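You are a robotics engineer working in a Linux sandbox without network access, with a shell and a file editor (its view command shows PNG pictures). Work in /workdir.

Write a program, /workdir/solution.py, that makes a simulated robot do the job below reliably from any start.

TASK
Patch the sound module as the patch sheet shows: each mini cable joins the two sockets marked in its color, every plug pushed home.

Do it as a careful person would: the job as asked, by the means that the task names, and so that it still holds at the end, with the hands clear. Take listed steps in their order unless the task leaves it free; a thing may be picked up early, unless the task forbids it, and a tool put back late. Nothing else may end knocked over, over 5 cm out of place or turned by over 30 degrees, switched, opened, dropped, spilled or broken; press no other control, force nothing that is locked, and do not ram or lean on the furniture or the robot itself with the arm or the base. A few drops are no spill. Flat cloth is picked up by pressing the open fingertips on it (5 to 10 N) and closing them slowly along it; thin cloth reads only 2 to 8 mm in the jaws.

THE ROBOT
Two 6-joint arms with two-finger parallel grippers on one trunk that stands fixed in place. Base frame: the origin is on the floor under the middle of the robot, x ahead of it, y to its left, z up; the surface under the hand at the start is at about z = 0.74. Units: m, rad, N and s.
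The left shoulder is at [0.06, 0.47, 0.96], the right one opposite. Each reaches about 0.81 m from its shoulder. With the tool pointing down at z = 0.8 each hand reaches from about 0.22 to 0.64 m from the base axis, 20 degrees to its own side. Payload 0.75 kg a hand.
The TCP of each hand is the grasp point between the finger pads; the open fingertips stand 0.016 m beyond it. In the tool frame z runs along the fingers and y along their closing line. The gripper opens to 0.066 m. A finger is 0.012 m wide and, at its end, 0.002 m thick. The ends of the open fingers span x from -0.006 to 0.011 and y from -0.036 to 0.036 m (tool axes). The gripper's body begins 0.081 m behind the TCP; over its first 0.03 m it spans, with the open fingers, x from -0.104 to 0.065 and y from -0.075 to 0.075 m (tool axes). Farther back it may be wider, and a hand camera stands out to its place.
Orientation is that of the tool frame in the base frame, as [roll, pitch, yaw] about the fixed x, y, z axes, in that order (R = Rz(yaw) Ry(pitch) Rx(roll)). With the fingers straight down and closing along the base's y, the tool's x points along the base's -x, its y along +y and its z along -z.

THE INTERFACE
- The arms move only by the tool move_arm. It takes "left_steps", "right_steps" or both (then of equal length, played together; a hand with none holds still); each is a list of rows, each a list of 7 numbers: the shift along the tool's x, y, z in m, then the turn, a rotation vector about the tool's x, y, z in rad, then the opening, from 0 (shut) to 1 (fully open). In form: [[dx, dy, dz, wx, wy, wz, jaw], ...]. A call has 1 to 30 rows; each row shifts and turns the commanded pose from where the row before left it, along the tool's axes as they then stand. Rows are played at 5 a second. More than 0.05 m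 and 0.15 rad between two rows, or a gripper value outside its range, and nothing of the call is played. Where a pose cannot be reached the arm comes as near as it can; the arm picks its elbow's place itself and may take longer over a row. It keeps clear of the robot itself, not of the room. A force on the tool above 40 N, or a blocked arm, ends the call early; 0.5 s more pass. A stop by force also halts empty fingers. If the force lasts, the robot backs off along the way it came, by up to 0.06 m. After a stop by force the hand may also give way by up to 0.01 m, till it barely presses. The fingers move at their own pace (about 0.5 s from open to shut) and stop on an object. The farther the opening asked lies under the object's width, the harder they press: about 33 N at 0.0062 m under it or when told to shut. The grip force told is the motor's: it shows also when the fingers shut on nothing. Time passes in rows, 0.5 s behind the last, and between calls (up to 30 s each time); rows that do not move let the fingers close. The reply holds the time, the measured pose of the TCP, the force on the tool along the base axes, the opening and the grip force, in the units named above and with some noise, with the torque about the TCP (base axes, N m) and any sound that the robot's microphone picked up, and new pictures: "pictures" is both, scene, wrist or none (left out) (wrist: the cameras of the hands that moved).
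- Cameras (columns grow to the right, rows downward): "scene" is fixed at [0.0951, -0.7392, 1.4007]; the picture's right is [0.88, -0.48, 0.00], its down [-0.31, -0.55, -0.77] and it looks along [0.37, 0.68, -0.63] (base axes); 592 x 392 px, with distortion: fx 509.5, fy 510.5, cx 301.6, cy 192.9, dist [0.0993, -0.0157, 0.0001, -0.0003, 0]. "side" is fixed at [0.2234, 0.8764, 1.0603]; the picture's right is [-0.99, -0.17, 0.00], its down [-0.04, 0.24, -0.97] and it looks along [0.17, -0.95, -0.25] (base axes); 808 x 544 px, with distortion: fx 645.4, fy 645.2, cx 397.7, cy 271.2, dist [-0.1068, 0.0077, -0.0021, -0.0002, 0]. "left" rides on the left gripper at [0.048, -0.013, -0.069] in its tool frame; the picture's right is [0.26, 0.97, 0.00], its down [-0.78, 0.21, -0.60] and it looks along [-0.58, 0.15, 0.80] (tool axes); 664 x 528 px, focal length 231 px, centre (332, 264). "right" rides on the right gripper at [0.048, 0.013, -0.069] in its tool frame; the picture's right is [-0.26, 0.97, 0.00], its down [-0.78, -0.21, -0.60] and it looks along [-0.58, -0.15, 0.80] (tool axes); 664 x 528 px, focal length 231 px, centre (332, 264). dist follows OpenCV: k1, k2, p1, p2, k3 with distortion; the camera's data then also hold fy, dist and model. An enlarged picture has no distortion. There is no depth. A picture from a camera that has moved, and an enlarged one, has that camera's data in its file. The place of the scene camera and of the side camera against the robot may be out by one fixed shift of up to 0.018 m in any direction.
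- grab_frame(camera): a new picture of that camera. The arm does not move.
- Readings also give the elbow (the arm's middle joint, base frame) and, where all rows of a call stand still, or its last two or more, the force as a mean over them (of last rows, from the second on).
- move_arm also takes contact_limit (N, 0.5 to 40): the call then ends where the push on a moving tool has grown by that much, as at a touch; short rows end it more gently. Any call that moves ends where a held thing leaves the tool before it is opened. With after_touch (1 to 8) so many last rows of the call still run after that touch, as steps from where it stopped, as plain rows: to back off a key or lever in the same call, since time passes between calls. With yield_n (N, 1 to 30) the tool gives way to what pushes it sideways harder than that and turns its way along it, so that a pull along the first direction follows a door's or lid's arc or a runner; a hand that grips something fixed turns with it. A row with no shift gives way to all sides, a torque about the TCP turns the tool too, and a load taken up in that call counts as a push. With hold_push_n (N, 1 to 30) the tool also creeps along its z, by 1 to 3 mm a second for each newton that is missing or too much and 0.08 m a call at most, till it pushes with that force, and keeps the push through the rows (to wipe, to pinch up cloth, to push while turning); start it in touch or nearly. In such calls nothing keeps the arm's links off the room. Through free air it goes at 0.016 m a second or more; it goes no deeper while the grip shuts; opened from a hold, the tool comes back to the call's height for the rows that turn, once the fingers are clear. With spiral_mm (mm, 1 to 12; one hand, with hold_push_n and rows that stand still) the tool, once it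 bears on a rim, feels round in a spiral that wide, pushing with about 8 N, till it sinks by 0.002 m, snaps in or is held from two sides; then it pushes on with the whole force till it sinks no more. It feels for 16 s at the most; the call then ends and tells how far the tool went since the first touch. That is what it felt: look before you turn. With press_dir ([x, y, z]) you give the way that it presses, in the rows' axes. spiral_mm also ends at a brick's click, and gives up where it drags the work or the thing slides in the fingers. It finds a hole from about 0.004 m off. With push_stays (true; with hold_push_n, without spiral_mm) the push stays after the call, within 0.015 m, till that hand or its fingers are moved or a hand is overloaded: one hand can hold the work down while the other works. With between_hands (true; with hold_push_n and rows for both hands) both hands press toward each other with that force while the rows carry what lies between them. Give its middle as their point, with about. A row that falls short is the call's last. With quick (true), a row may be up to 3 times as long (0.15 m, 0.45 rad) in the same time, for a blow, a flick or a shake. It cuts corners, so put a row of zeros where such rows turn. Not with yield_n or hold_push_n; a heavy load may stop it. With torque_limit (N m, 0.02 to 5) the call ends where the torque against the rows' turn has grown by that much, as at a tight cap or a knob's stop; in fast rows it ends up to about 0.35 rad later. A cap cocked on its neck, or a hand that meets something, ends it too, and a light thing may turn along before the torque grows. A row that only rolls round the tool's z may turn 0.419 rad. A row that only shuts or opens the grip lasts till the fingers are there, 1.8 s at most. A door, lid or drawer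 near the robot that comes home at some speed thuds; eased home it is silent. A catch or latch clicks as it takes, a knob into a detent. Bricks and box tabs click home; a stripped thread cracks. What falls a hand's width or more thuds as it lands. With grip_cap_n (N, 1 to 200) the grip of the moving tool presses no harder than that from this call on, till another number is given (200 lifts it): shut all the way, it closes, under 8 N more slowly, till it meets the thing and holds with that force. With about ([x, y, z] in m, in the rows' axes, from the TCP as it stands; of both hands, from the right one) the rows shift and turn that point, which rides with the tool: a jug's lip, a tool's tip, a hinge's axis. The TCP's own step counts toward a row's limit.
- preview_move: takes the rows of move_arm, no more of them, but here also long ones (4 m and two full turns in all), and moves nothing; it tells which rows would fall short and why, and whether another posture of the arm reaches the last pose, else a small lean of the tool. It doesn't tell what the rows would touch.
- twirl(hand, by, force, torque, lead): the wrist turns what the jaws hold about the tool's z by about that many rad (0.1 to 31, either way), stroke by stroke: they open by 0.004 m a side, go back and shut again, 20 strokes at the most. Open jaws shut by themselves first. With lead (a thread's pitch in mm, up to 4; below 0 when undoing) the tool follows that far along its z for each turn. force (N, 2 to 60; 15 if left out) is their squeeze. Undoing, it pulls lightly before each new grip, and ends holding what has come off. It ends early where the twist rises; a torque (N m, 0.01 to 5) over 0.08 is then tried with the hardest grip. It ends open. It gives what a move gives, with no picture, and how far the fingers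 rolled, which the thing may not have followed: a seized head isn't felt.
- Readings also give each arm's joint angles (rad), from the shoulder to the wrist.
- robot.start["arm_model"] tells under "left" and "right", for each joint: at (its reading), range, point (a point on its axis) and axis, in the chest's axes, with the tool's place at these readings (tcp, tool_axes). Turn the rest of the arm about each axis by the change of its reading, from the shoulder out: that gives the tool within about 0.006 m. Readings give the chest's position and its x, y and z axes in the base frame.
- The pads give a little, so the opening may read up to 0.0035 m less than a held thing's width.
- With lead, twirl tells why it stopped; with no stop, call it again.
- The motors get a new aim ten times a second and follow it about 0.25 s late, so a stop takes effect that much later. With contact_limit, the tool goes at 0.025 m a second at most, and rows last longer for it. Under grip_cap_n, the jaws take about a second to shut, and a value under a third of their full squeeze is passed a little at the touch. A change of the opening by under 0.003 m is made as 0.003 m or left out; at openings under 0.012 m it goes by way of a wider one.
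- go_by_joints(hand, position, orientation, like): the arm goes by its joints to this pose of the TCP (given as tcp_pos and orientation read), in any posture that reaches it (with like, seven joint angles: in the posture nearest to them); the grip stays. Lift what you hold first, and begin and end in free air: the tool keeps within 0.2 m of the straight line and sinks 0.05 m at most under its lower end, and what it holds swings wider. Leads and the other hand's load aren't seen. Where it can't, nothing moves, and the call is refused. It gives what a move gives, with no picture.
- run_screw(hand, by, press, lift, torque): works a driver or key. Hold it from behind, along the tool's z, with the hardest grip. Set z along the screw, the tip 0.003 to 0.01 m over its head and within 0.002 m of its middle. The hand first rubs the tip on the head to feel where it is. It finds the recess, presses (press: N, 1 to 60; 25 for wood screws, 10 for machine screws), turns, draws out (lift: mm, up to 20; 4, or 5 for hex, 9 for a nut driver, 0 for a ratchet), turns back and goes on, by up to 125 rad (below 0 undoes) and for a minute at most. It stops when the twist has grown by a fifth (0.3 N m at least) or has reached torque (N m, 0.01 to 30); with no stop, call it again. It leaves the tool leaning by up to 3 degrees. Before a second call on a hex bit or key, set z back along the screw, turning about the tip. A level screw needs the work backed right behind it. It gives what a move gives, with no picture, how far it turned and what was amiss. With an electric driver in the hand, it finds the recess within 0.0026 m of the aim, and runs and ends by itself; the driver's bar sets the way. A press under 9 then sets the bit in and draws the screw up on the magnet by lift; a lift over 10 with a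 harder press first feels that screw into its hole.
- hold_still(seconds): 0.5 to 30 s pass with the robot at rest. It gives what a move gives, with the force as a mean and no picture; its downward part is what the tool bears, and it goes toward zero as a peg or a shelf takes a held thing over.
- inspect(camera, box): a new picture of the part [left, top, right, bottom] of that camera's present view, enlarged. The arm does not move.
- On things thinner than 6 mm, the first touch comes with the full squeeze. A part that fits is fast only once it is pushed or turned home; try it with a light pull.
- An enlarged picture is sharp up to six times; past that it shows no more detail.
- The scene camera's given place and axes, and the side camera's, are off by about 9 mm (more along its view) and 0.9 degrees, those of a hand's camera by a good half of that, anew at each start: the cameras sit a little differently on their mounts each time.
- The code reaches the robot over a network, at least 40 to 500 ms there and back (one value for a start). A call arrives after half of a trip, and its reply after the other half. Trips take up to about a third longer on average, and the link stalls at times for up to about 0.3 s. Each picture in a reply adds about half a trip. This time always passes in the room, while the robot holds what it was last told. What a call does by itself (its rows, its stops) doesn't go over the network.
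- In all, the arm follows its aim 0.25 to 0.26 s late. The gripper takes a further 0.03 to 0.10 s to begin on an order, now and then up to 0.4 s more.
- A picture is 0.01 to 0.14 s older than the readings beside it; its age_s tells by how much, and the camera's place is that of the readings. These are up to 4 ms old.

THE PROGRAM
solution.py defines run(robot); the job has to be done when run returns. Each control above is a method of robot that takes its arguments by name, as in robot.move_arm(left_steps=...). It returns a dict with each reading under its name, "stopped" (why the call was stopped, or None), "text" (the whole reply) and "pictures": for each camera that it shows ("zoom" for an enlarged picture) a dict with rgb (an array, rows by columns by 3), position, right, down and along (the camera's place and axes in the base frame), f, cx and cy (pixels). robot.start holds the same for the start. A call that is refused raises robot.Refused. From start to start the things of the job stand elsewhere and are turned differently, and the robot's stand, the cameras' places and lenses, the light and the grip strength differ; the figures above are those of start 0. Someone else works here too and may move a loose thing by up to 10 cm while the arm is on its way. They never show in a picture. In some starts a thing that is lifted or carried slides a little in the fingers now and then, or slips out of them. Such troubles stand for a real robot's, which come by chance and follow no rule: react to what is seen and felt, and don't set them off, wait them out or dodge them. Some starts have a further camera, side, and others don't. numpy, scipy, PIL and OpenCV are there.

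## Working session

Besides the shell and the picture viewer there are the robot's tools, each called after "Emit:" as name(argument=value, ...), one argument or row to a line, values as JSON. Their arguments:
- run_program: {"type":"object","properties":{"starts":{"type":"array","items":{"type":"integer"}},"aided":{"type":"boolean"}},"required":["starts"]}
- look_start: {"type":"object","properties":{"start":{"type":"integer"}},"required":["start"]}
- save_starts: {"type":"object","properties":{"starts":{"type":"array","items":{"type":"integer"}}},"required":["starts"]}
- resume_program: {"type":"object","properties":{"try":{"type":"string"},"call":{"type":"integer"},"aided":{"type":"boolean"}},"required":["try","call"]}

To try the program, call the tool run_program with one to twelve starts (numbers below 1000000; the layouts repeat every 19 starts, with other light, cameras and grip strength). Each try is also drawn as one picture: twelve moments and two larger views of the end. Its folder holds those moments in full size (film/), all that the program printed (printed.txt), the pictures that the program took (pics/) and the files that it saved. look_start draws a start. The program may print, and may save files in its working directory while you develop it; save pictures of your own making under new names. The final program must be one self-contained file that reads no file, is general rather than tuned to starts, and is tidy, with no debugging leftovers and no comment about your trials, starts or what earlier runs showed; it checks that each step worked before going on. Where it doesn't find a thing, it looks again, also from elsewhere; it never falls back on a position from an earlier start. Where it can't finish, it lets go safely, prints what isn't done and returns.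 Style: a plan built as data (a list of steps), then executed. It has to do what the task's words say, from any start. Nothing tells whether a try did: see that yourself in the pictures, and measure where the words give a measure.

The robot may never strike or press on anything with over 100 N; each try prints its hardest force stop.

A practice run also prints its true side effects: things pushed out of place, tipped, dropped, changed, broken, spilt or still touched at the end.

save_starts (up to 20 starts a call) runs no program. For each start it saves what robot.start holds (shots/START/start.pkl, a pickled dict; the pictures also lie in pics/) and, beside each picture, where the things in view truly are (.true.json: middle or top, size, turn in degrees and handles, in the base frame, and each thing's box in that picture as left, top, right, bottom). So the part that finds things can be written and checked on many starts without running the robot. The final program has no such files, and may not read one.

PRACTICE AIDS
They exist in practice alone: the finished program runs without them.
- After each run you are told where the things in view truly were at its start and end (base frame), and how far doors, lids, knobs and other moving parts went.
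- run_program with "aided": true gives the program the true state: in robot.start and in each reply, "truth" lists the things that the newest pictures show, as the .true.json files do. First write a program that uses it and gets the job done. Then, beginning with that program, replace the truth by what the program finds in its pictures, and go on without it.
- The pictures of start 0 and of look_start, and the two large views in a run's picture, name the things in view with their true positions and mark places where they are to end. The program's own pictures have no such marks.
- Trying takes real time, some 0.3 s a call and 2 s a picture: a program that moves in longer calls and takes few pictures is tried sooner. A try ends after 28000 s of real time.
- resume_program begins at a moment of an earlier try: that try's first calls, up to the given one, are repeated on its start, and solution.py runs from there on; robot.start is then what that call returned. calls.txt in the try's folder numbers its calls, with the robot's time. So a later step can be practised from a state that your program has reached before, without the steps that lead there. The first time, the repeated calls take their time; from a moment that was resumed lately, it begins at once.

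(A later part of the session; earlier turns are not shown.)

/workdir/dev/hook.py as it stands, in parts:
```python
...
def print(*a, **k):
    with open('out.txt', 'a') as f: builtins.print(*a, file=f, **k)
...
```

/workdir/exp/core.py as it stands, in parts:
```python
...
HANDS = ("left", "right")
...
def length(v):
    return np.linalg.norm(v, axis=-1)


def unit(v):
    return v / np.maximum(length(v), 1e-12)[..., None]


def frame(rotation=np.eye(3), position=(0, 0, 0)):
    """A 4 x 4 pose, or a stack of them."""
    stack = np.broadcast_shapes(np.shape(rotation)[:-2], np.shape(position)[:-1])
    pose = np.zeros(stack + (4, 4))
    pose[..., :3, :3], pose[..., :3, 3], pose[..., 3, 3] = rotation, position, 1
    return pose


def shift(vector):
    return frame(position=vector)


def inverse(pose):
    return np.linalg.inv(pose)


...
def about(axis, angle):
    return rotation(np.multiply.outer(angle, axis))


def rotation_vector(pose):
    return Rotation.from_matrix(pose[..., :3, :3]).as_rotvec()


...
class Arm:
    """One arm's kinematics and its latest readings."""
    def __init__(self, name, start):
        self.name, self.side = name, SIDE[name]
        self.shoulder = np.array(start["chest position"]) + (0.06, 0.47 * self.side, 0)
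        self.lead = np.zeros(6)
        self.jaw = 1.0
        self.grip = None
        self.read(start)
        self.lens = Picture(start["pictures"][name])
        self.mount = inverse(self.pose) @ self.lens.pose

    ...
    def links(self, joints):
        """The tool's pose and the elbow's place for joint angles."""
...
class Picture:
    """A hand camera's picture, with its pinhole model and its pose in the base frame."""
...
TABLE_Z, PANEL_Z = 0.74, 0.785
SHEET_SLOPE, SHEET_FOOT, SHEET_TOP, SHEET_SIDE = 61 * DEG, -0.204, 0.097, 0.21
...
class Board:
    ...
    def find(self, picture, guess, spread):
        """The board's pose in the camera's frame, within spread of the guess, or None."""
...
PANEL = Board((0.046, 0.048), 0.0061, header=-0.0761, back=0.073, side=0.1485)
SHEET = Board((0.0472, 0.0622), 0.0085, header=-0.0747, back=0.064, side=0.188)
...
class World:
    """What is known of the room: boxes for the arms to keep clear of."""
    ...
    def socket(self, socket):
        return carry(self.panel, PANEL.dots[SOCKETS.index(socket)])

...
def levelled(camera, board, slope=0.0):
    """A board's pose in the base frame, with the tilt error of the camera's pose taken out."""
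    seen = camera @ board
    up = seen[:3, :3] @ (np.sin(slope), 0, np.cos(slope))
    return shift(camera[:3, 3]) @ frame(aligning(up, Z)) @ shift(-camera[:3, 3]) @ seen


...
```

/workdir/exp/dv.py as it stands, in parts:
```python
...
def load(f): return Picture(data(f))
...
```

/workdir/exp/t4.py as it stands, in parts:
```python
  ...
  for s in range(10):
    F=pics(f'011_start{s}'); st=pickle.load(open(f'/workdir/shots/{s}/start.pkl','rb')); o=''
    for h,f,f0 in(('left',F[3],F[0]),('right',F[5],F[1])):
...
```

Emit:
run_program(
  starts=[0,1,9],
)

```text
start 0: the program ran to its end; ended at 41 s after 43 calls; force stops 2, the hardest at 50 N; side effects: none; picture: runs/022_start0/film.png
truly, at the start (base frame, m): yellow mini cable middle [0.493, 0.395, 0.742]; yellow mini plug middle [0.394, 0.391, 0.745], turned -76.0 degrees; yellow mini plug middle [0.403, 0.354, 0.745], turned -76.0 degrees; green mini cable middle [0.554, 0.212, 0.742]; green mini plug middle [0.501, 0.23, 0.745], turned -100.0 degrees; green mini plug middle [0.494, 0.192, 0.745], turned -100.0 degrees; red mini cable middle [0.402, -0.258, 0.747]; red mini plug middle [0.305, -0.271, 0.745], turned -70.0 degrees; red mini plug middle [0.318, -0.306, 0.745], turned -70.0 degrees; purple mini cable middle [0.44, 0.289, 0.742]; purple mini plug middle [0.345, 0.263, 0.745], turned -64.0 degrees; purple mini plug middle [0.361, 0.229, 0.745], turned -64.0 degrees; blue mini cable middle [0.491, -0.252, 0.742]; blue mini plug middle [0.406, -0.2, 0.745], turned -110.0 degrees; blue mini plug middle [0.393, -0.236, 0.745], turned -110.0 degrees; orange mini cable middle [0.488, -0.416, 0.742]
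truly, at the end (base frame, m): yellow mini cable middle [0.493, 0.395, 0.742]; yellow mini plug middle [0.394, 0.391, 0.745], turned -76.0 degrees; yellow mini plug middle [0.403, 0.354, 0.745], turned -76.0 degrees; green mini cable middle [0.554, 0.212, 0.742]; green mini plug middle [0.501, 0.23, 0.745], turned -100.0 degrees; green mini plug middle [0.494, 0.192, 0.745], turned -100.0 degrees; red mini cable middle [0.402, -0.258, 0.747]; red mini plug middle [0.305, -0.271, 0.745], turned -70.0 degrees; red mini plug middle [0.318, -0.306, 0.745], turned -70.0 degrees; purple mini cable middle [0.44, 0.289, 0.742]; purple mini plug middle [0.345, 0.263, 0.745], turned -64.0 degrees; purple mini plug middle [0.361, 0.229, 0.745], turned -64.0 degrees; blue mini cable middle [0.491, -0.252, 0.742]; blue mini plug middle [0.406, -0.2, 0.745], turned -110.0 degrees; blue mini plug middle [0.393, -0.236, 0.745], turned -110.0 degrees; orange mini cable middle [0.488, -0.416, 0.742]

start 1: the program ran to its end; ended at 39 s after 39 calls; force stops 2, the hardest at 48 N; side effects: none; picture: runs/022_start1/film.png
truly, at the start (base frame, m): yellow mini cable middle [0.414, 0.289, 0.742]; yellow mini plug middle [0.315, 0.285, 0.745], turned -77.0 degrees; yellow mini plug middle [0.324, 0.248, 0.745], turned -77.0 degrees; green mini cable middle [0.445, 0.129, 0.744]; green mini plug middle [0.347, 0.141, 0.746], turned -87.0 degrees; green mini plug middle [0.35, 0.103, 0.745], turned -86.0 degrees; red mini cable middle [0.502, -0.425, 0.742]; red mini plug middle [0.422, -0.367, 0.745], turned -115.0 degrees; red mini plug middle [0.406, -0.401, 0.745], turned -115.0 degrees; purple mini cable middle [0.368, 0.151, 0.742]; purple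 mini plug middle [0.272, 0.175, 0.745], turned -92.0 degrees; purple mini plug middle [0.27, 0.137, 0.745], turned -92.0 degrees; blue mini cable middle [0.414, -0.298, 0.742]; blue mini plug middle [0.317, -0.317, 0.745], turned -68.0 degrees; blue mini plug middle [0.331, -0.352, 0.745], turned -68.0 degrees; orange mini cable middle [0.38, -0.383, 0.746]
truly, at the end (base frame, m): yellow mini cable middle [0.414, 0.289, 0.742]; yellow mini plug middle [0.315, 0.285, 0.745], turned -77.0 degrees; yellow mini plug middle [0.324, 0.248, 0.745], turned -77.0 degrees; green mini cable middle [0.445, 0.129, 0.744]; green mini plug middle [0.347, 0.141, 0.746], turned -87.0 degrees; green mini plug middle [0.35, 0.103, 0.745], turned -86.0 degrees; red mini cable middle [0.502, -0.425, 0.742]; red mini plug middle [0.422, -0.367, 0.745], turned -115.0 degrees; red mini plug middle [0.406, -0.401, 0.745], turned -115.0 degrees; purple mini cable middle [0.368, 0.151, 0.742]; purple mini plug middle [0.272, 0.175, 0.745], turned -92.0 degrees; purple mini plug middle [0.27, 0.137, 0.745], turned -92.0 degrees; blue mini cable middle [0.414, -0.298, 0.742]; blue mini plug middle [0.317, -0.317, 0.745], turned -68.0 degrees; blue mini plug middle [0.331, -0.352, 0.745], turned -68.0 degrees; orange mini cable middle [0.38, -0.383, 0.746]

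start 9: the program ran to its end; ended at 51 s after 45 calls; force stops 1, the hardest at 48 N; side effects: none; picture: runs/022_start9/film.png
truly, at the start (base frame, m): yellow mini cable middle [0.423, 0.444, 0.742]; yellow mini plug middle [0.333, 0.486, 0.745], turned -104.0 degrees; yellow mini plug middle [0.324, 0.449, 0.745], turned -104.0 degrees; green mini cable middle [0.472, 0.309, 0.742]; green mini plug middle [0.42, 0.341, 0.745], turned -98.0 degrees; green mini plug middle [0.415, 0.303, 0.745], turned -98.0 degrees; red mini cable middle [0.448, -0.209, 0.742]; red mini plug middle [0.354, -0.18, 0.745], turned -96.0 degrees; red mini plug middle [0.35, -0.217, 0.745], turned -96.0 degrees; purple mini cable middle [0.317, 0.361, 0.742]; purple mini plug middle [0.224, 0.395, 0.745], turned -99.0 degrees; purple mini plug middle [0.218, 0.358, 0.745], turned -99.0 degrees; blue mini cable middle [0.403, -0.1, 0.742]; blue mini plug middle [0.305, -0.08, 0.745], turned -90.0 degrees; blue mini plug middle [0.305, -0.118, 0.745], turned -91.0 degrees; orange mini cable middle [0.517, -0.293, 0.742]
truly, at the end (base frame, m): yellow mini cable middle [0.423, 0.444, 0.742]; yellow mini plug middle [0.333, 0.486, 0.745], turned -104.0 degrees; yellow mini plug middle [0.324, 0.449, 0.745], turned -104.0 degrees; green mini cable middle [0.472, 0.309, 0.742]; green mini plug middle [0.42, 0.341, 0.745], turned -98.0 degrees; green mini plug middle [0.415, 0.303, 0.745], turned -98.0 degrees; red mini cable middle [0.448, -0.209, 0.742]; red mini plug middle [0.354, -0.18, 0.745], turned -96.0 degrees; red mini plug middle [0.35, -0.217, 0.745], turned -96.0 degrees; purple mini cable middle [0.317, 0.361, 0.742]; purple mini plug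 middle [0.224, 0.395, 0.745], turned -99.0 degrees; purple mini plug middle [0.218, 0.358, 0.745], turned -99.0 degrees; blue mini cable middle [0.403, -0.1, 0.742]; blue mini plug middle [0.305, -0.08, 0.745], turned -90.0 degrees; blue mini plug middle [0.305, -0.118, 0.745], turned -91.0 degrees; orange mini cable middle [0.517, -0.293, 0.742]
```

```bash
cd /workdir/exp; cat > t7.py <<'E'
from dv import *
np.set_printoptions(precision=1, suppress=True, linewidth=200)
def jac(a, q):
    T = a.links(q)[0]; U = a.links(q + 1e-6 * np.eye(6))[0]
    return np.c_[U[:, :3, 3] - T[:3, 3], rotation_vector(U @ inverse(T))].T / 1e-6
R=[]
for s in (0,1,9):
    st=pickle.load(open(f'/workdir/runs/022_start{s}/start.pkl','rb')); O_=pickle.load(open(f'/workdir/runs/022_start{s}/k.pkl','rb'))
    for o in O_:
        a=Arm(o['h'],st); T=a.links(o['q'])[0]; tr=o['P']@o['true'] if o['true'] is not None else None
        if o['f']==0 and (not R or R[-1][0]!=(s,o['h'])): T0,tr0=T,tr; print(s,o['h'],'q',o['q0'].round(2).tolist(), 'true-read rot(tool)',np.degrees(rotation_vector(inverse(T)@tr)))
        h=unit(T0[:3,2]*(1,1,0)); H=np.array([h,np.cross(Z,h),Z]); tau=jac(a,o['q']).T@o['w']
        R.append(((s,o['h']),o['cmd']-o['q'],tau,o['stopped']))
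        print(' ',o['f'],'F',H@o['w'][:3],'read',H@(T[:3,3]-T0[:3,3])*1e3,np.degrees(H@rotation_vector(T@inverse(T0))),'true',*((H@(tr[:3,3]-tr0[:3,3])*1e3,np.degrees(H@rotation_vector(tr@inverse(tr0)))) if tr is not None else ()),'dq',((o['cmd']-o['q'])*1e3).round().astype(int),'tau',tau,'STOP' if o['stopped'] else '')
E
python3 t7.py
```

```text
0 left q [-0.97, 0.61, 1.88, 1.54, 0.61, -2.2] true-read rot(tool) [ 0.2 -0.1  1.9]
  0 F [ 2.3 -3.2  4.8] read [0. 0. 0.] [ 0. -0. -0.] true [0. 0. 0.] [0. 0. 0.] dq [ 4 -1  8 -1 -8 -6] tau [-0.5 -3.  -2.8  0.7  0.2  0. ] 
  3 F [ 0.9 -0.5 11.1] read [-0.5  1.1  0. ] [-0.5  0.2  0.1] true [-0.6  0.8  0. ] [-0.5  0.2  0.3] dq [  1  16   5 -17  -6   8] tau [-0.  -5.7 -3.5  0.9  0.9  0. ] 
  6 F [ 0.9 -0.5 16. ] read [-1.3  1.5 -0. ] [-0.5  0.6  0. ] true [-1.4  1.2  0.1] [-0.4  0.5  0.1] dq [  0  32   7 -14  -6  -4] tau [-0.  -8.2 -4.9  1.3  1.3  0. ] 
  10 F [ 0.6 -0.9 21.5] read [-1.4  1.  -0.1] [-0.8  0.6  0. ] true [-1.5  0.7  0.1] [-0.7  0.5  0.2] dq [  0  49  12 -31 -10   6] tau [ -0.2 -11.   -6.5   1.7   1.8   0. ] 
  15 F [ 0.9 -0.7 31.6] read [-1.5  1.1 -0.2] [-1.   0.6  0.1] true [-1.7  0.7  0.1] [-0.8  0.6  0.3] dq [  0  70  18 -46 -19  10] tau [ -0.  -16.1  -9.4   2.4   2.9   0.1] 
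  22 F [-0.9  0.5  3.3] read [-1.8  1.1  0.1] [-0.8  0.7  0.2] true [-1.7  1.   0.1] [-0.7  0.7  0.2] dq [  0 100  30 -54 -32  -3] tau [-0.1 -1.5 -0.6  0.2  0.2  0. ] STOP
0 right q [0.98, 0.7, 1.64, -1.3, 0.64, 1.9] true-read rot(tool) [-1.8  0.5 -1.6]
  0 F [3.  4.1 3.6] read [0. 0. 0.] [ 0. -0. -0.] true [0. 0. 0.] [ 0. -0.  0.] dq [  3 -16   7   0  -6   4] tau [ 0.6 -2.7 -2.8 -0.7 -0.3  0. ] 
  3 F [0.  0.2 9. ] read [-0.4  0.3 -0.1] [0.1 0.1 0.1] true [-0.4  0.1 -0. ] [ 0.1  0.1 -0.1] dq [ 3 -2 10  9 -6  4] tau [ 0.1 -5.  -2.9 -0.8  0.4 -0. ] 
  6 F [ 1.4  1.9 13.2] read [-0.8  0.7 -0. ] [ 0.4  0.2 -0.2] true [-1.   0.5 -0. ] [ 0.5  0.2 -0.1] dq [ 2 13 15 13 -9  3] tau [ 0.3 -7.7 -4.9 -1.3  0.4  0. ] 
  10 F [ 2.   2.4 20.7] read [-1.7  0.5  0.1] [ 0.5  0.3 -0.2] true [-1.6  0.4 -0. ] [ 0.6  0.2 -0.2] dq [  1  33  18  27 -12   0] tau [  0.3 -11.8  -7.5  -2.1   0.8  -0. ] 
  15 F [ 0.7  1.3 32.1] read [-2.3  1.3 -0. ] [ 0.9  0.6 -0.1] true [-2.4  1.2 -0. ] [ 0.9  0.5 -0.1] dq [  2  58  24  40 -10   0] tau [  0.3 -17.8 -10.5  -2.9   1.5  -0. ] 
  22 F [0.1 0.9 0.5] read [-2.4  2.   0.2] [ 1.1  0.6 -0.2] true [-2.2  1.8  0.1] [ 1.1  0.5 -0.2] dq [  1  90  36  63 -16  -5] tau [ 0.3 -0.4 -0.4 -0.1 -0.1  0. ] STOP
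1 left q [-1.24, 0.67, 1.7, 1.36, 0.63, -1.98] true-read rot(tool) [-2.   3.5 -6.4]
  0 F [0.3 1.1 5.4] read [0. 0. 0.] [ 0. -0. -0.] true [0. 0. 0.] [ 0. -0. -0.] dq [-3 17  7 -9  4 -4] tau [ 0.5 -2.8 -1.4  0.4  0.4  0. ] 
  3 F [ 4.3  0.3 10.5] read [-0.1  0.1  0.1] [-0.2 -0.1  0. ] true [-0.1  0.   0. ] [-0.  -0.1  0.1] dq [ -3  31  10 -23   1   2] tau [ 1.4 -6.1 -4.2  1.3  0.8  0.1] 
  6 F [ 6.  -1.2 16. ] read [-0.1  0.1  0.1] [-0.  -0.   0.1] true [-0.  0. -0.] [-0.  -0.   0.1] dq [ -3  43  17 -26  -6  -4] tau [ 1.5 -9.5 -6.7  2.   1.2  0. ] 
  10 F [ 1.5 -0.6 27.7] read [-0.1  0.2 -0. ] [-0.3  0.1  0.1] true [-0.   0.1 -0.1] [-0.2  0.   0.2] dq [ -4  63  21 -40  -5  -1] tau [  0.3 -15.2  -9.    2.5   1.9   0. ] 
  15 F [ 3.4  1.1 36.5] read [-0.   0.3  0.1] [-0.3  0.2  0.2] true [ 0.   0.1 -0.1] [-0.3  0.1  0.3] dq [ -5  86  29 -51 -11  -4] tau [  1.4 -20.1 -11.8   3.4   2.5   0.1] 
  22 F [-0.3  0.2  1.8] read [-1.1 -1.4 -0. ] [-0.4  0.4  0. ] true [-1.1 -1.7  0.2] [-0.4  0.3  0.1] dq [ -2 117  42 -67 -18 -10] tau [-0.1 -0.9 -0.4  0.1 -0.   0. ] STOP
1 right q [1.03, 0.47, 2.19, -1.66, 0.66, 2.41] true-read rot(tool) [ 0.2 -2.  -2.5]
  0 F [ 0.7  0.4 16.2] read [0. 0. 0.] [ 0.  0. -0.] true [0. 0. 0.] [-0.  0. -0.] dq [ 4 15  8  1 -3 10] tau [ 0.  -6.9 -4.  -1.1  1.9 -0. ] 
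  3 F [ 0.7  1.  19.3] read [-1.   1.1 -0.3] [ 0.5 -0.1 -0.3] true [-1.   1.2 -0. ] [ 0.5  0.  -0.2] dq [  0  24  11  10 -11  -6] tau [ 0.2 -8.2 -4.8 -1.3  2.2  0. ] 
  6 F [ 0.5  0.1 26.6] read [-1.4  0.6 -0.4] [ 0.3 -0.1 -0.3] true [-1.3  0.7 -0.1] [ 0.3 -0.  -0.3] dq [ -1  34  13  15 -20  -2] tau [ -0.  -11.1  -6.1  -1.7   3.2  -0. ] 
  10 F [ 0.6  0.8 33.2] read [-1.3  1.2  0.2] [ 0.3 -0.1 -0. ] true [-1.1  1.3  0.2] [ 0.3 -0.   0.1] dq [ -1  49  18  25 -28   1] tau [  0.  -13.8  -7.8  -2.    3.9   0. ] STOP
9 left q [-1.22, 0.38, 2.45, 1.67, 0.8, -2.74] true-read rot(tool) [-1.9 -1.2  2.9]
  0 F [ 0.4 -1.8  8.1] read [0. 0. 0.] [ 0. -0.  0.] true [0. 0. 0.] [0. 0. 0.] dq [ 0 17  7 -6  0 -3] tau [-0.4 -2.8 -1.9  0.6  0.9  0. ] 
  3 F [ 0.3 -0.1 16.3] read [ 0.3  0.8 -0.1] [-0.1 -0.3  0.2] true [ 0.5  0.7 -0.1] [-0.1 -0.2  0.1] dq [  1  22   7 -15 -14   6] tau [-0.  -5.2 -2.5  0.8  2.3 -0. ] 
  6 F [ 0.3 -0.7 20.9] read [ 0.3  1.2 -0.1] [-0.1 -0.3  0.2] true [ 0.4  1.1 -0.1] [-0.1 -0.2  0.2] dq [  0  30   8 -22 -23   8] tau [-0.1 -6.7 -3.4  1.   3.1 -0. ] 
  10 F [ 0.1 -1.4 29.4] read [ 0.4  1.6 -0.3] [ 0.1 -0.3  0.2] true [ 0.3  1.6 -0.2] [ 0.  -0.2  0.2] dq [  0  40  11 -27 -35   4] tau [-0.3 -9.5 -4.9  1.5  4.4 -0. ] 
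  15 F [ 0.2 -2.1 41.3] read [0.9 1.7 0.2] [-0.1 -0.3  0.3] true [ 1.  2. -0.] [-0.2 -0.2  0.3] dq [ -2  55  15 -36 -48   6] tau [ -0.5 -13.2  -6.8   2.    5.7  -0. ] STOP
9 right q [1.32, 0.7, 1.66, -1.36, 0.62, 1.99] true-read rot(tool) [-2.6  0.8  2.3]
  0 F [2.7 3.8 3. ] read [0. 0. 0.] [-0. -0. -0.] true [0. 0. 0.] [-0. -0.  0.] dq [ -3 -15   6   6  -4   0] tau [ 0.7 -2.3 -2.5 -0.6 -0.3  0. ] 
  3 F [2.2 2.2 7.6] read [-0.6  0.1 -0.2] [0.1 0.2 0. ] true [-0.9  0.   0. ] [0.2 0.2 0. ] dq [-3  0  9 10 -4  3] tau [ 0.4 -4.7 -3.5 -0.9  0.  -0. ] 
  6 F [ 2.6  2.9 12.7] read [-1.6 -0.6 -0.3] [ 0.4  0.5 -0.2] true [-2.3 -0.5  0. ] [ 0.5  0.6 -0.2] dq [-3 17 10 13 -5  3] tau [ 0.4 -7.6 -5.3 -1.4  0.5 -0. ] 
  10 F [ 1.6  2.  19.3] read [-1.9 -0.5 -0.2] [ 0.7  0.6 -0.4] true [-2.3 -0.2  0. ] [ 0.7  0.6 -0.2] dq [-3 37 15 26 -9 -3] tau [  0.2 -10.9  -6.8  -1.7   0.9   0. ] 
  15 F [ 0.6  1.  30.4] read [-2.1 -0.3 -0.2] [ 0.7  0.7 -0.3] true [-2.7  0.2 -0. ] [ 0.8  0.7 -0.2] dq [ -2  60  22  40 -12  -1] tau [  0.3 -16.9  -9.9  -2.6   1.5  -0.1] 
  22 F [ 1.6  1.2 36.8] read [-2.3 -0.4 -0.3] [ 1.   0.8 -0.4] true [-3.   0.4 -0. ] [ 1.1  0.8 -0.3] dq [ -2  93  31  61 -17  -5] tau [ -0.1 -20.5 -12.1  -3.1   2.1   0. ] 
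  10 F [ 1.2  1.5 12.5] read [-2.4 -0.2 -0.4] [ 0.8  0.7 -0.1] true [-2.6  0.2  0.1] [ 0.9  0.7 -0.1] dq [-2 38 12 28 -3 -5] tau [ 0.2 -7.2 -4.6 -1.1  0.5  0. ] 
  0 F [ 1.5  1.8 -2.2] read [-0.2 -0.1  2.7] [ 0.  -0.3  0.6] true [ 0.1 -0.2  3. ] [ 0.1 -0.3  0.7] dq [-2 -6 -4 21  2 -6] tau [ 0.2  0.9 -0.1  0.  -0.4  0. ] 
```

```bash
cd /workdir
cd exp; python3 - <<'E'
import json
t=json.load(open('/workdir/shots/7/pics/000_scene.true.json')); 
for x in (t if isinstance(t,list) else t['things'] if 'things' in t else t.values()):
    if 'mini' not in str(x) or 'yellow' in str(x): print(str(x)[:260])
E
ls /workdir/shots/7/pics; python3 -c "
import pickle;d=pickle.load(open('/workdir/exp/mod0.pkl','rb'));print(type(d),str(d)[:300])"
```

```text
{'name': 'yellow mini cable', 'centre': [0.631, 0.494, 0.742], 'corners': [[0.69, 0.512, 0.742], [0.556, 0.508, 0.745], [0.558, 0.47, 0.745], [0.691, 0.479, 0.742]], 'top_z': 0.745, 'box': [38, 301, 132, 336]}
{'name': 'yellow mini plug', 'centre': [0.533, 0.506, 0.745], 'size': [0.011, 0.011, 0.05], 'yaw': -86.0, 'tilt': 90, 'foot_top_z': [0.74, 0.751], 'box': [113, 331, 147, 344]}
{'name': 'yellow mini plug', 'centre': [0.535, 0.468, 0.745], 'size': [0.011, 0.011, 0.05], 'yaw': -86.0, 'tilt': 90, 'foot_top_z': [0.74, 0.751], 'box': [132, 316, 164, 328]}
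000_left.json
000_left.png
000_left.true.json
000_right.json
000_right.png
000_right.true.json
000_scene.json
000_scene.png
000_scene.true.json
000_side.json
000_side.png
000_side.true.json
<class 'dict'> {0: {'scene': (87.317626953125, np.float64(0.460394179345063), np.float64(-0.005287819564117724), 4), 'right': (65.2236328125, np.float64(0.43872679613432336), np.float64(-0.01081271818752777), 4), 'left': (83.49827575683594, np.float64(0.46011515345008647), np.float64(-0.0012975633630784023), 4), '
```

```bash
cd /workdir/exp; cat > lay.py <<'E'
from dv import *
out={}
for s in range(19):
    st=pickle.load(open(f'/workdir/shots/{s}/start.pkl','rb')); P=[]; S=[]
    for h,d in st['pictures'].items():
        p=Picture(d); b=PANEL.find(p,inverse(p.pose)@shift((0.43,0,PANEL_Z)),0.17)
        if b is not None: P.append(levelled(p.pose,b))
    m=np.median([p[:3,3] for p in P],0); yaw=np.median([rotation_vector(p)[2] for p in P]); panel=frame(about(Z,yaw),[*m[:2],PANEL_Z])
    for h,d in st['pictures'].items():
        p=Picture(d); g=frame(about(Y,-SHEET_SLOPE),panel[:3,3]+(0.22,0,0.135)); b=SHEET.find(p,inverse(p.pose)@g,0.13)
        if b is not None: S.append(levelled(p.pose,b,SHEET_SLOPE)[:3,3])
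    sheet=frame(about(Y,-SHEET_SLOPE),[*(np.median(S,0)[:2] if S else m[:2]+(0.22,0)),0.918])
    plugs={}
    for f in glob.glob(f'/workdir/shots/{s}/pics/*.true.json'):
        t=json.load(open(f))
        for x in (t if isinstance(t,list) else t['things']):
            if x['name'].endswith('plug'): plugs.setdefault(x['name'].split()[0],{})[tuple(x['centre'])]=x['yaw']
    out[s]=dict(panel=panel,sheet=sheet,plugs=plugs)
    arms=[Arm(h,st) for h in HANDS]; w=World(); w.panel=panel
    d=lambda i,k: round(float(length((w.socket(k)-arms[i].shoulder)[:2])),3)
    print(s,len(P),m[:2].round(3),round(np.degrees(yaw)),len(S),(sheet[:2,3]-m[:2]).round(2),'R(1,2)',d(1,(1,2)),'R(1,3)',d(1,(1,3)),'L(0,4)',d(0,(0,4)),'L(0,3)',d(0,(0,3)),'L(1,1)',d(0,(1,1)),'R(1,5)',d(1,(1,5)),[len(v) for v in plugs.values()])
pickle.dump(out,open('lay.pkl','wb'))
E
python3 lay.py
```

```text
0 4 [ 0.464 -0.002] 4 3 [0.22 0.05] R(1,2) 0.636 R(1,3) 0.601 L(0,4) 0.656 L(0,3) 0.615 L(1,1) 0.566 R(1,5) 0.539 [2, 2, 2, 2, 2]
1 4 [ 0.38  -0.106] 7 1 [ 0.25 -0.07] R(1,2) 0.501 R(1,3) 0.469 L(0,4) 0.712 L(0,3) 0.666 L(1,1) 0.593 R(1,5) 0.416 [2, 2, 2, 2, 2]
2 4 [0.408 0.046] -3 2 [ 0.21 -0.01] R(1,2) 0.643 R(1,3) 0.602 L(0,4) 0.577 L(0,3) 0.538 L(1,1) 0.497 R(1,5) 0.524 [2, 2, 2, 2, 2]
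3 3 [0.527 0.034] -4 3 [0.22 0.08] R(1,2) 0.706 R(1,3) 0.669 L(0,4) 0.654 L(0,3) 0.62 L(1,1) 0.596 R(1,5) 0.599 [2, 2, 2, 2, 2]
4 4 [0.426 0.036] -2 2 [ 0.21 -0.04] R(1,2) 0.644 R(1,3) 0.604 L(0,4) 0.596 L(0,3) 0.557 L(1,1) 0.517 R(1,5) 0.528 [2, 2, 2, 2, 2]
5 3 [0.511 0.092] 1 2 [ 0.22 -0.01] R(1,2) 0.74 R(1,3) 0.703 L(0,4) 0.607 L(0,3) 0.572 L(1,1) 0.544 R(1,5) 0.634 [2, 2, 2, 2, 2]
6 4 [ 0.491 -0.01 ] -2 3 [0.21 0.05] R(1,2) 0.648 R(1,3) 0.612 L(0,4) 0.67 L(0,3) 0.632 L(1,1) 0.596 R(1,5) 0.545 [2, 2, 2, 2, 2]
7 2 [0.525 0.082] -1 3 [0.22 0.07] R(1,2) 0.741 R(1,3) 0.704 L(0,4) 0.62 L(0,3) 0.586 L(1,1) 0.563 R(1,5) 0.633 [2, 2, 2, 2, 2]
8 4 [ 0.399 -0.103] 2 2 [0.26 0.02] R(1,2) 0.516 R(1,3) 0.482 L(0,4) 0.711 L(0,3) 0.667 L(1,1) 0.604 R(1,5) 0.422 [2, 2, 2, 2, 2]
9 4 [0.32  0.102] 1 3 [0.26 0.01] R(1,2) 0.651 R(1,3) 0.607 L(0,4) 0.49 L(0,3) 0.447 L(1,1) 0.393 R(1,5) 0.523 [2, 2, 2, 2, 2]
10 4 [0.433 0.103] -2 3 [ 0.22 -0.04] R(1,2) 0.704 R(1,3) 0.663 L(0,4) 0.545 L(0,3) 0.508 L(1,1) 0.477 R(1,5) 0.585 [2, 2, 2, 2, 2]
11 4 [ 0.38  -0.025] 1 3 [0.2  0.02] R(1,2) 0.568 R(1,3) 0.529 L(0,4) 0.631 L(0,3) 0.588 L(1,1) 0.53 R(1,5) 0.458 [2, 2, 2, 2, 2]
12 4 [ 0.501 -0.102] -8 3 [ 0.23 -0.05] R(1,2) 0.593 R(1,3) 0.557 L(0,4) 0.744 L(0,3) 0.708 L(1,1) 0.674 R(1,5) 0.492 [2, 2, 2, 2, 2]
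13 4 [0.471 0.051] -4 4 [ 0.27 -0.02] R(1,2) 0.684 R(1,3) 0.644 L(0,4) 0.607 L(0,3) 0.571 L(1,1) 0.542 R(1,5) 0.569 [2, 2, 2, 2, 2]
14 4 [ 0.488 -0.037] 0 2 [0.25 0.03] R(1,2) 0.627 R(1,3) 0.593 L(0,4) 0.693 L(0,3) 0.654 L(1,1) 0.61 R(1,5) 0.531 [2, 2, 2, 2, 2]
15 3 [0.386 0.054] -1 3 [ 0.27 -0.  ] R(1,2) 0.638 R(1,3) 0.597 L(0,4) 0.561 L(0,3) 0.52 L(1,1) 0.474 R(1,5) 0.518 [2, 2, 2, 2, 2]
16 3 [0.462 0.006] 1 4 [0.23 0.02] R(1,2) 0.642 R(1,3) 0.606 L(0,4) 0.645 L(0,3) 0.605 L(1,1) 0.56 R(1,5) 0.539 [2, 2, 2, 2, 2]
17 4 [0.423 0.116] 6 3 [0.2  0.04] R(1,2) 0.709 R(1,3) 0.671 L(0,4) 0.539 L(0,3) 0.498 L(1,1) 0.454 R(1,5) 0.599 [2, 2, 2, 2, 2]
18 3 [ 0.473 -0.049] -4 2 [0.26 0.09] R(1,2) 0.608 R(1,3) 0.572 L(0,4) 0.69 L(0,3) 0.651 L(1,1) 0.611 R(1,5) 0.505 [2, 2, 2, 2, 2]
```

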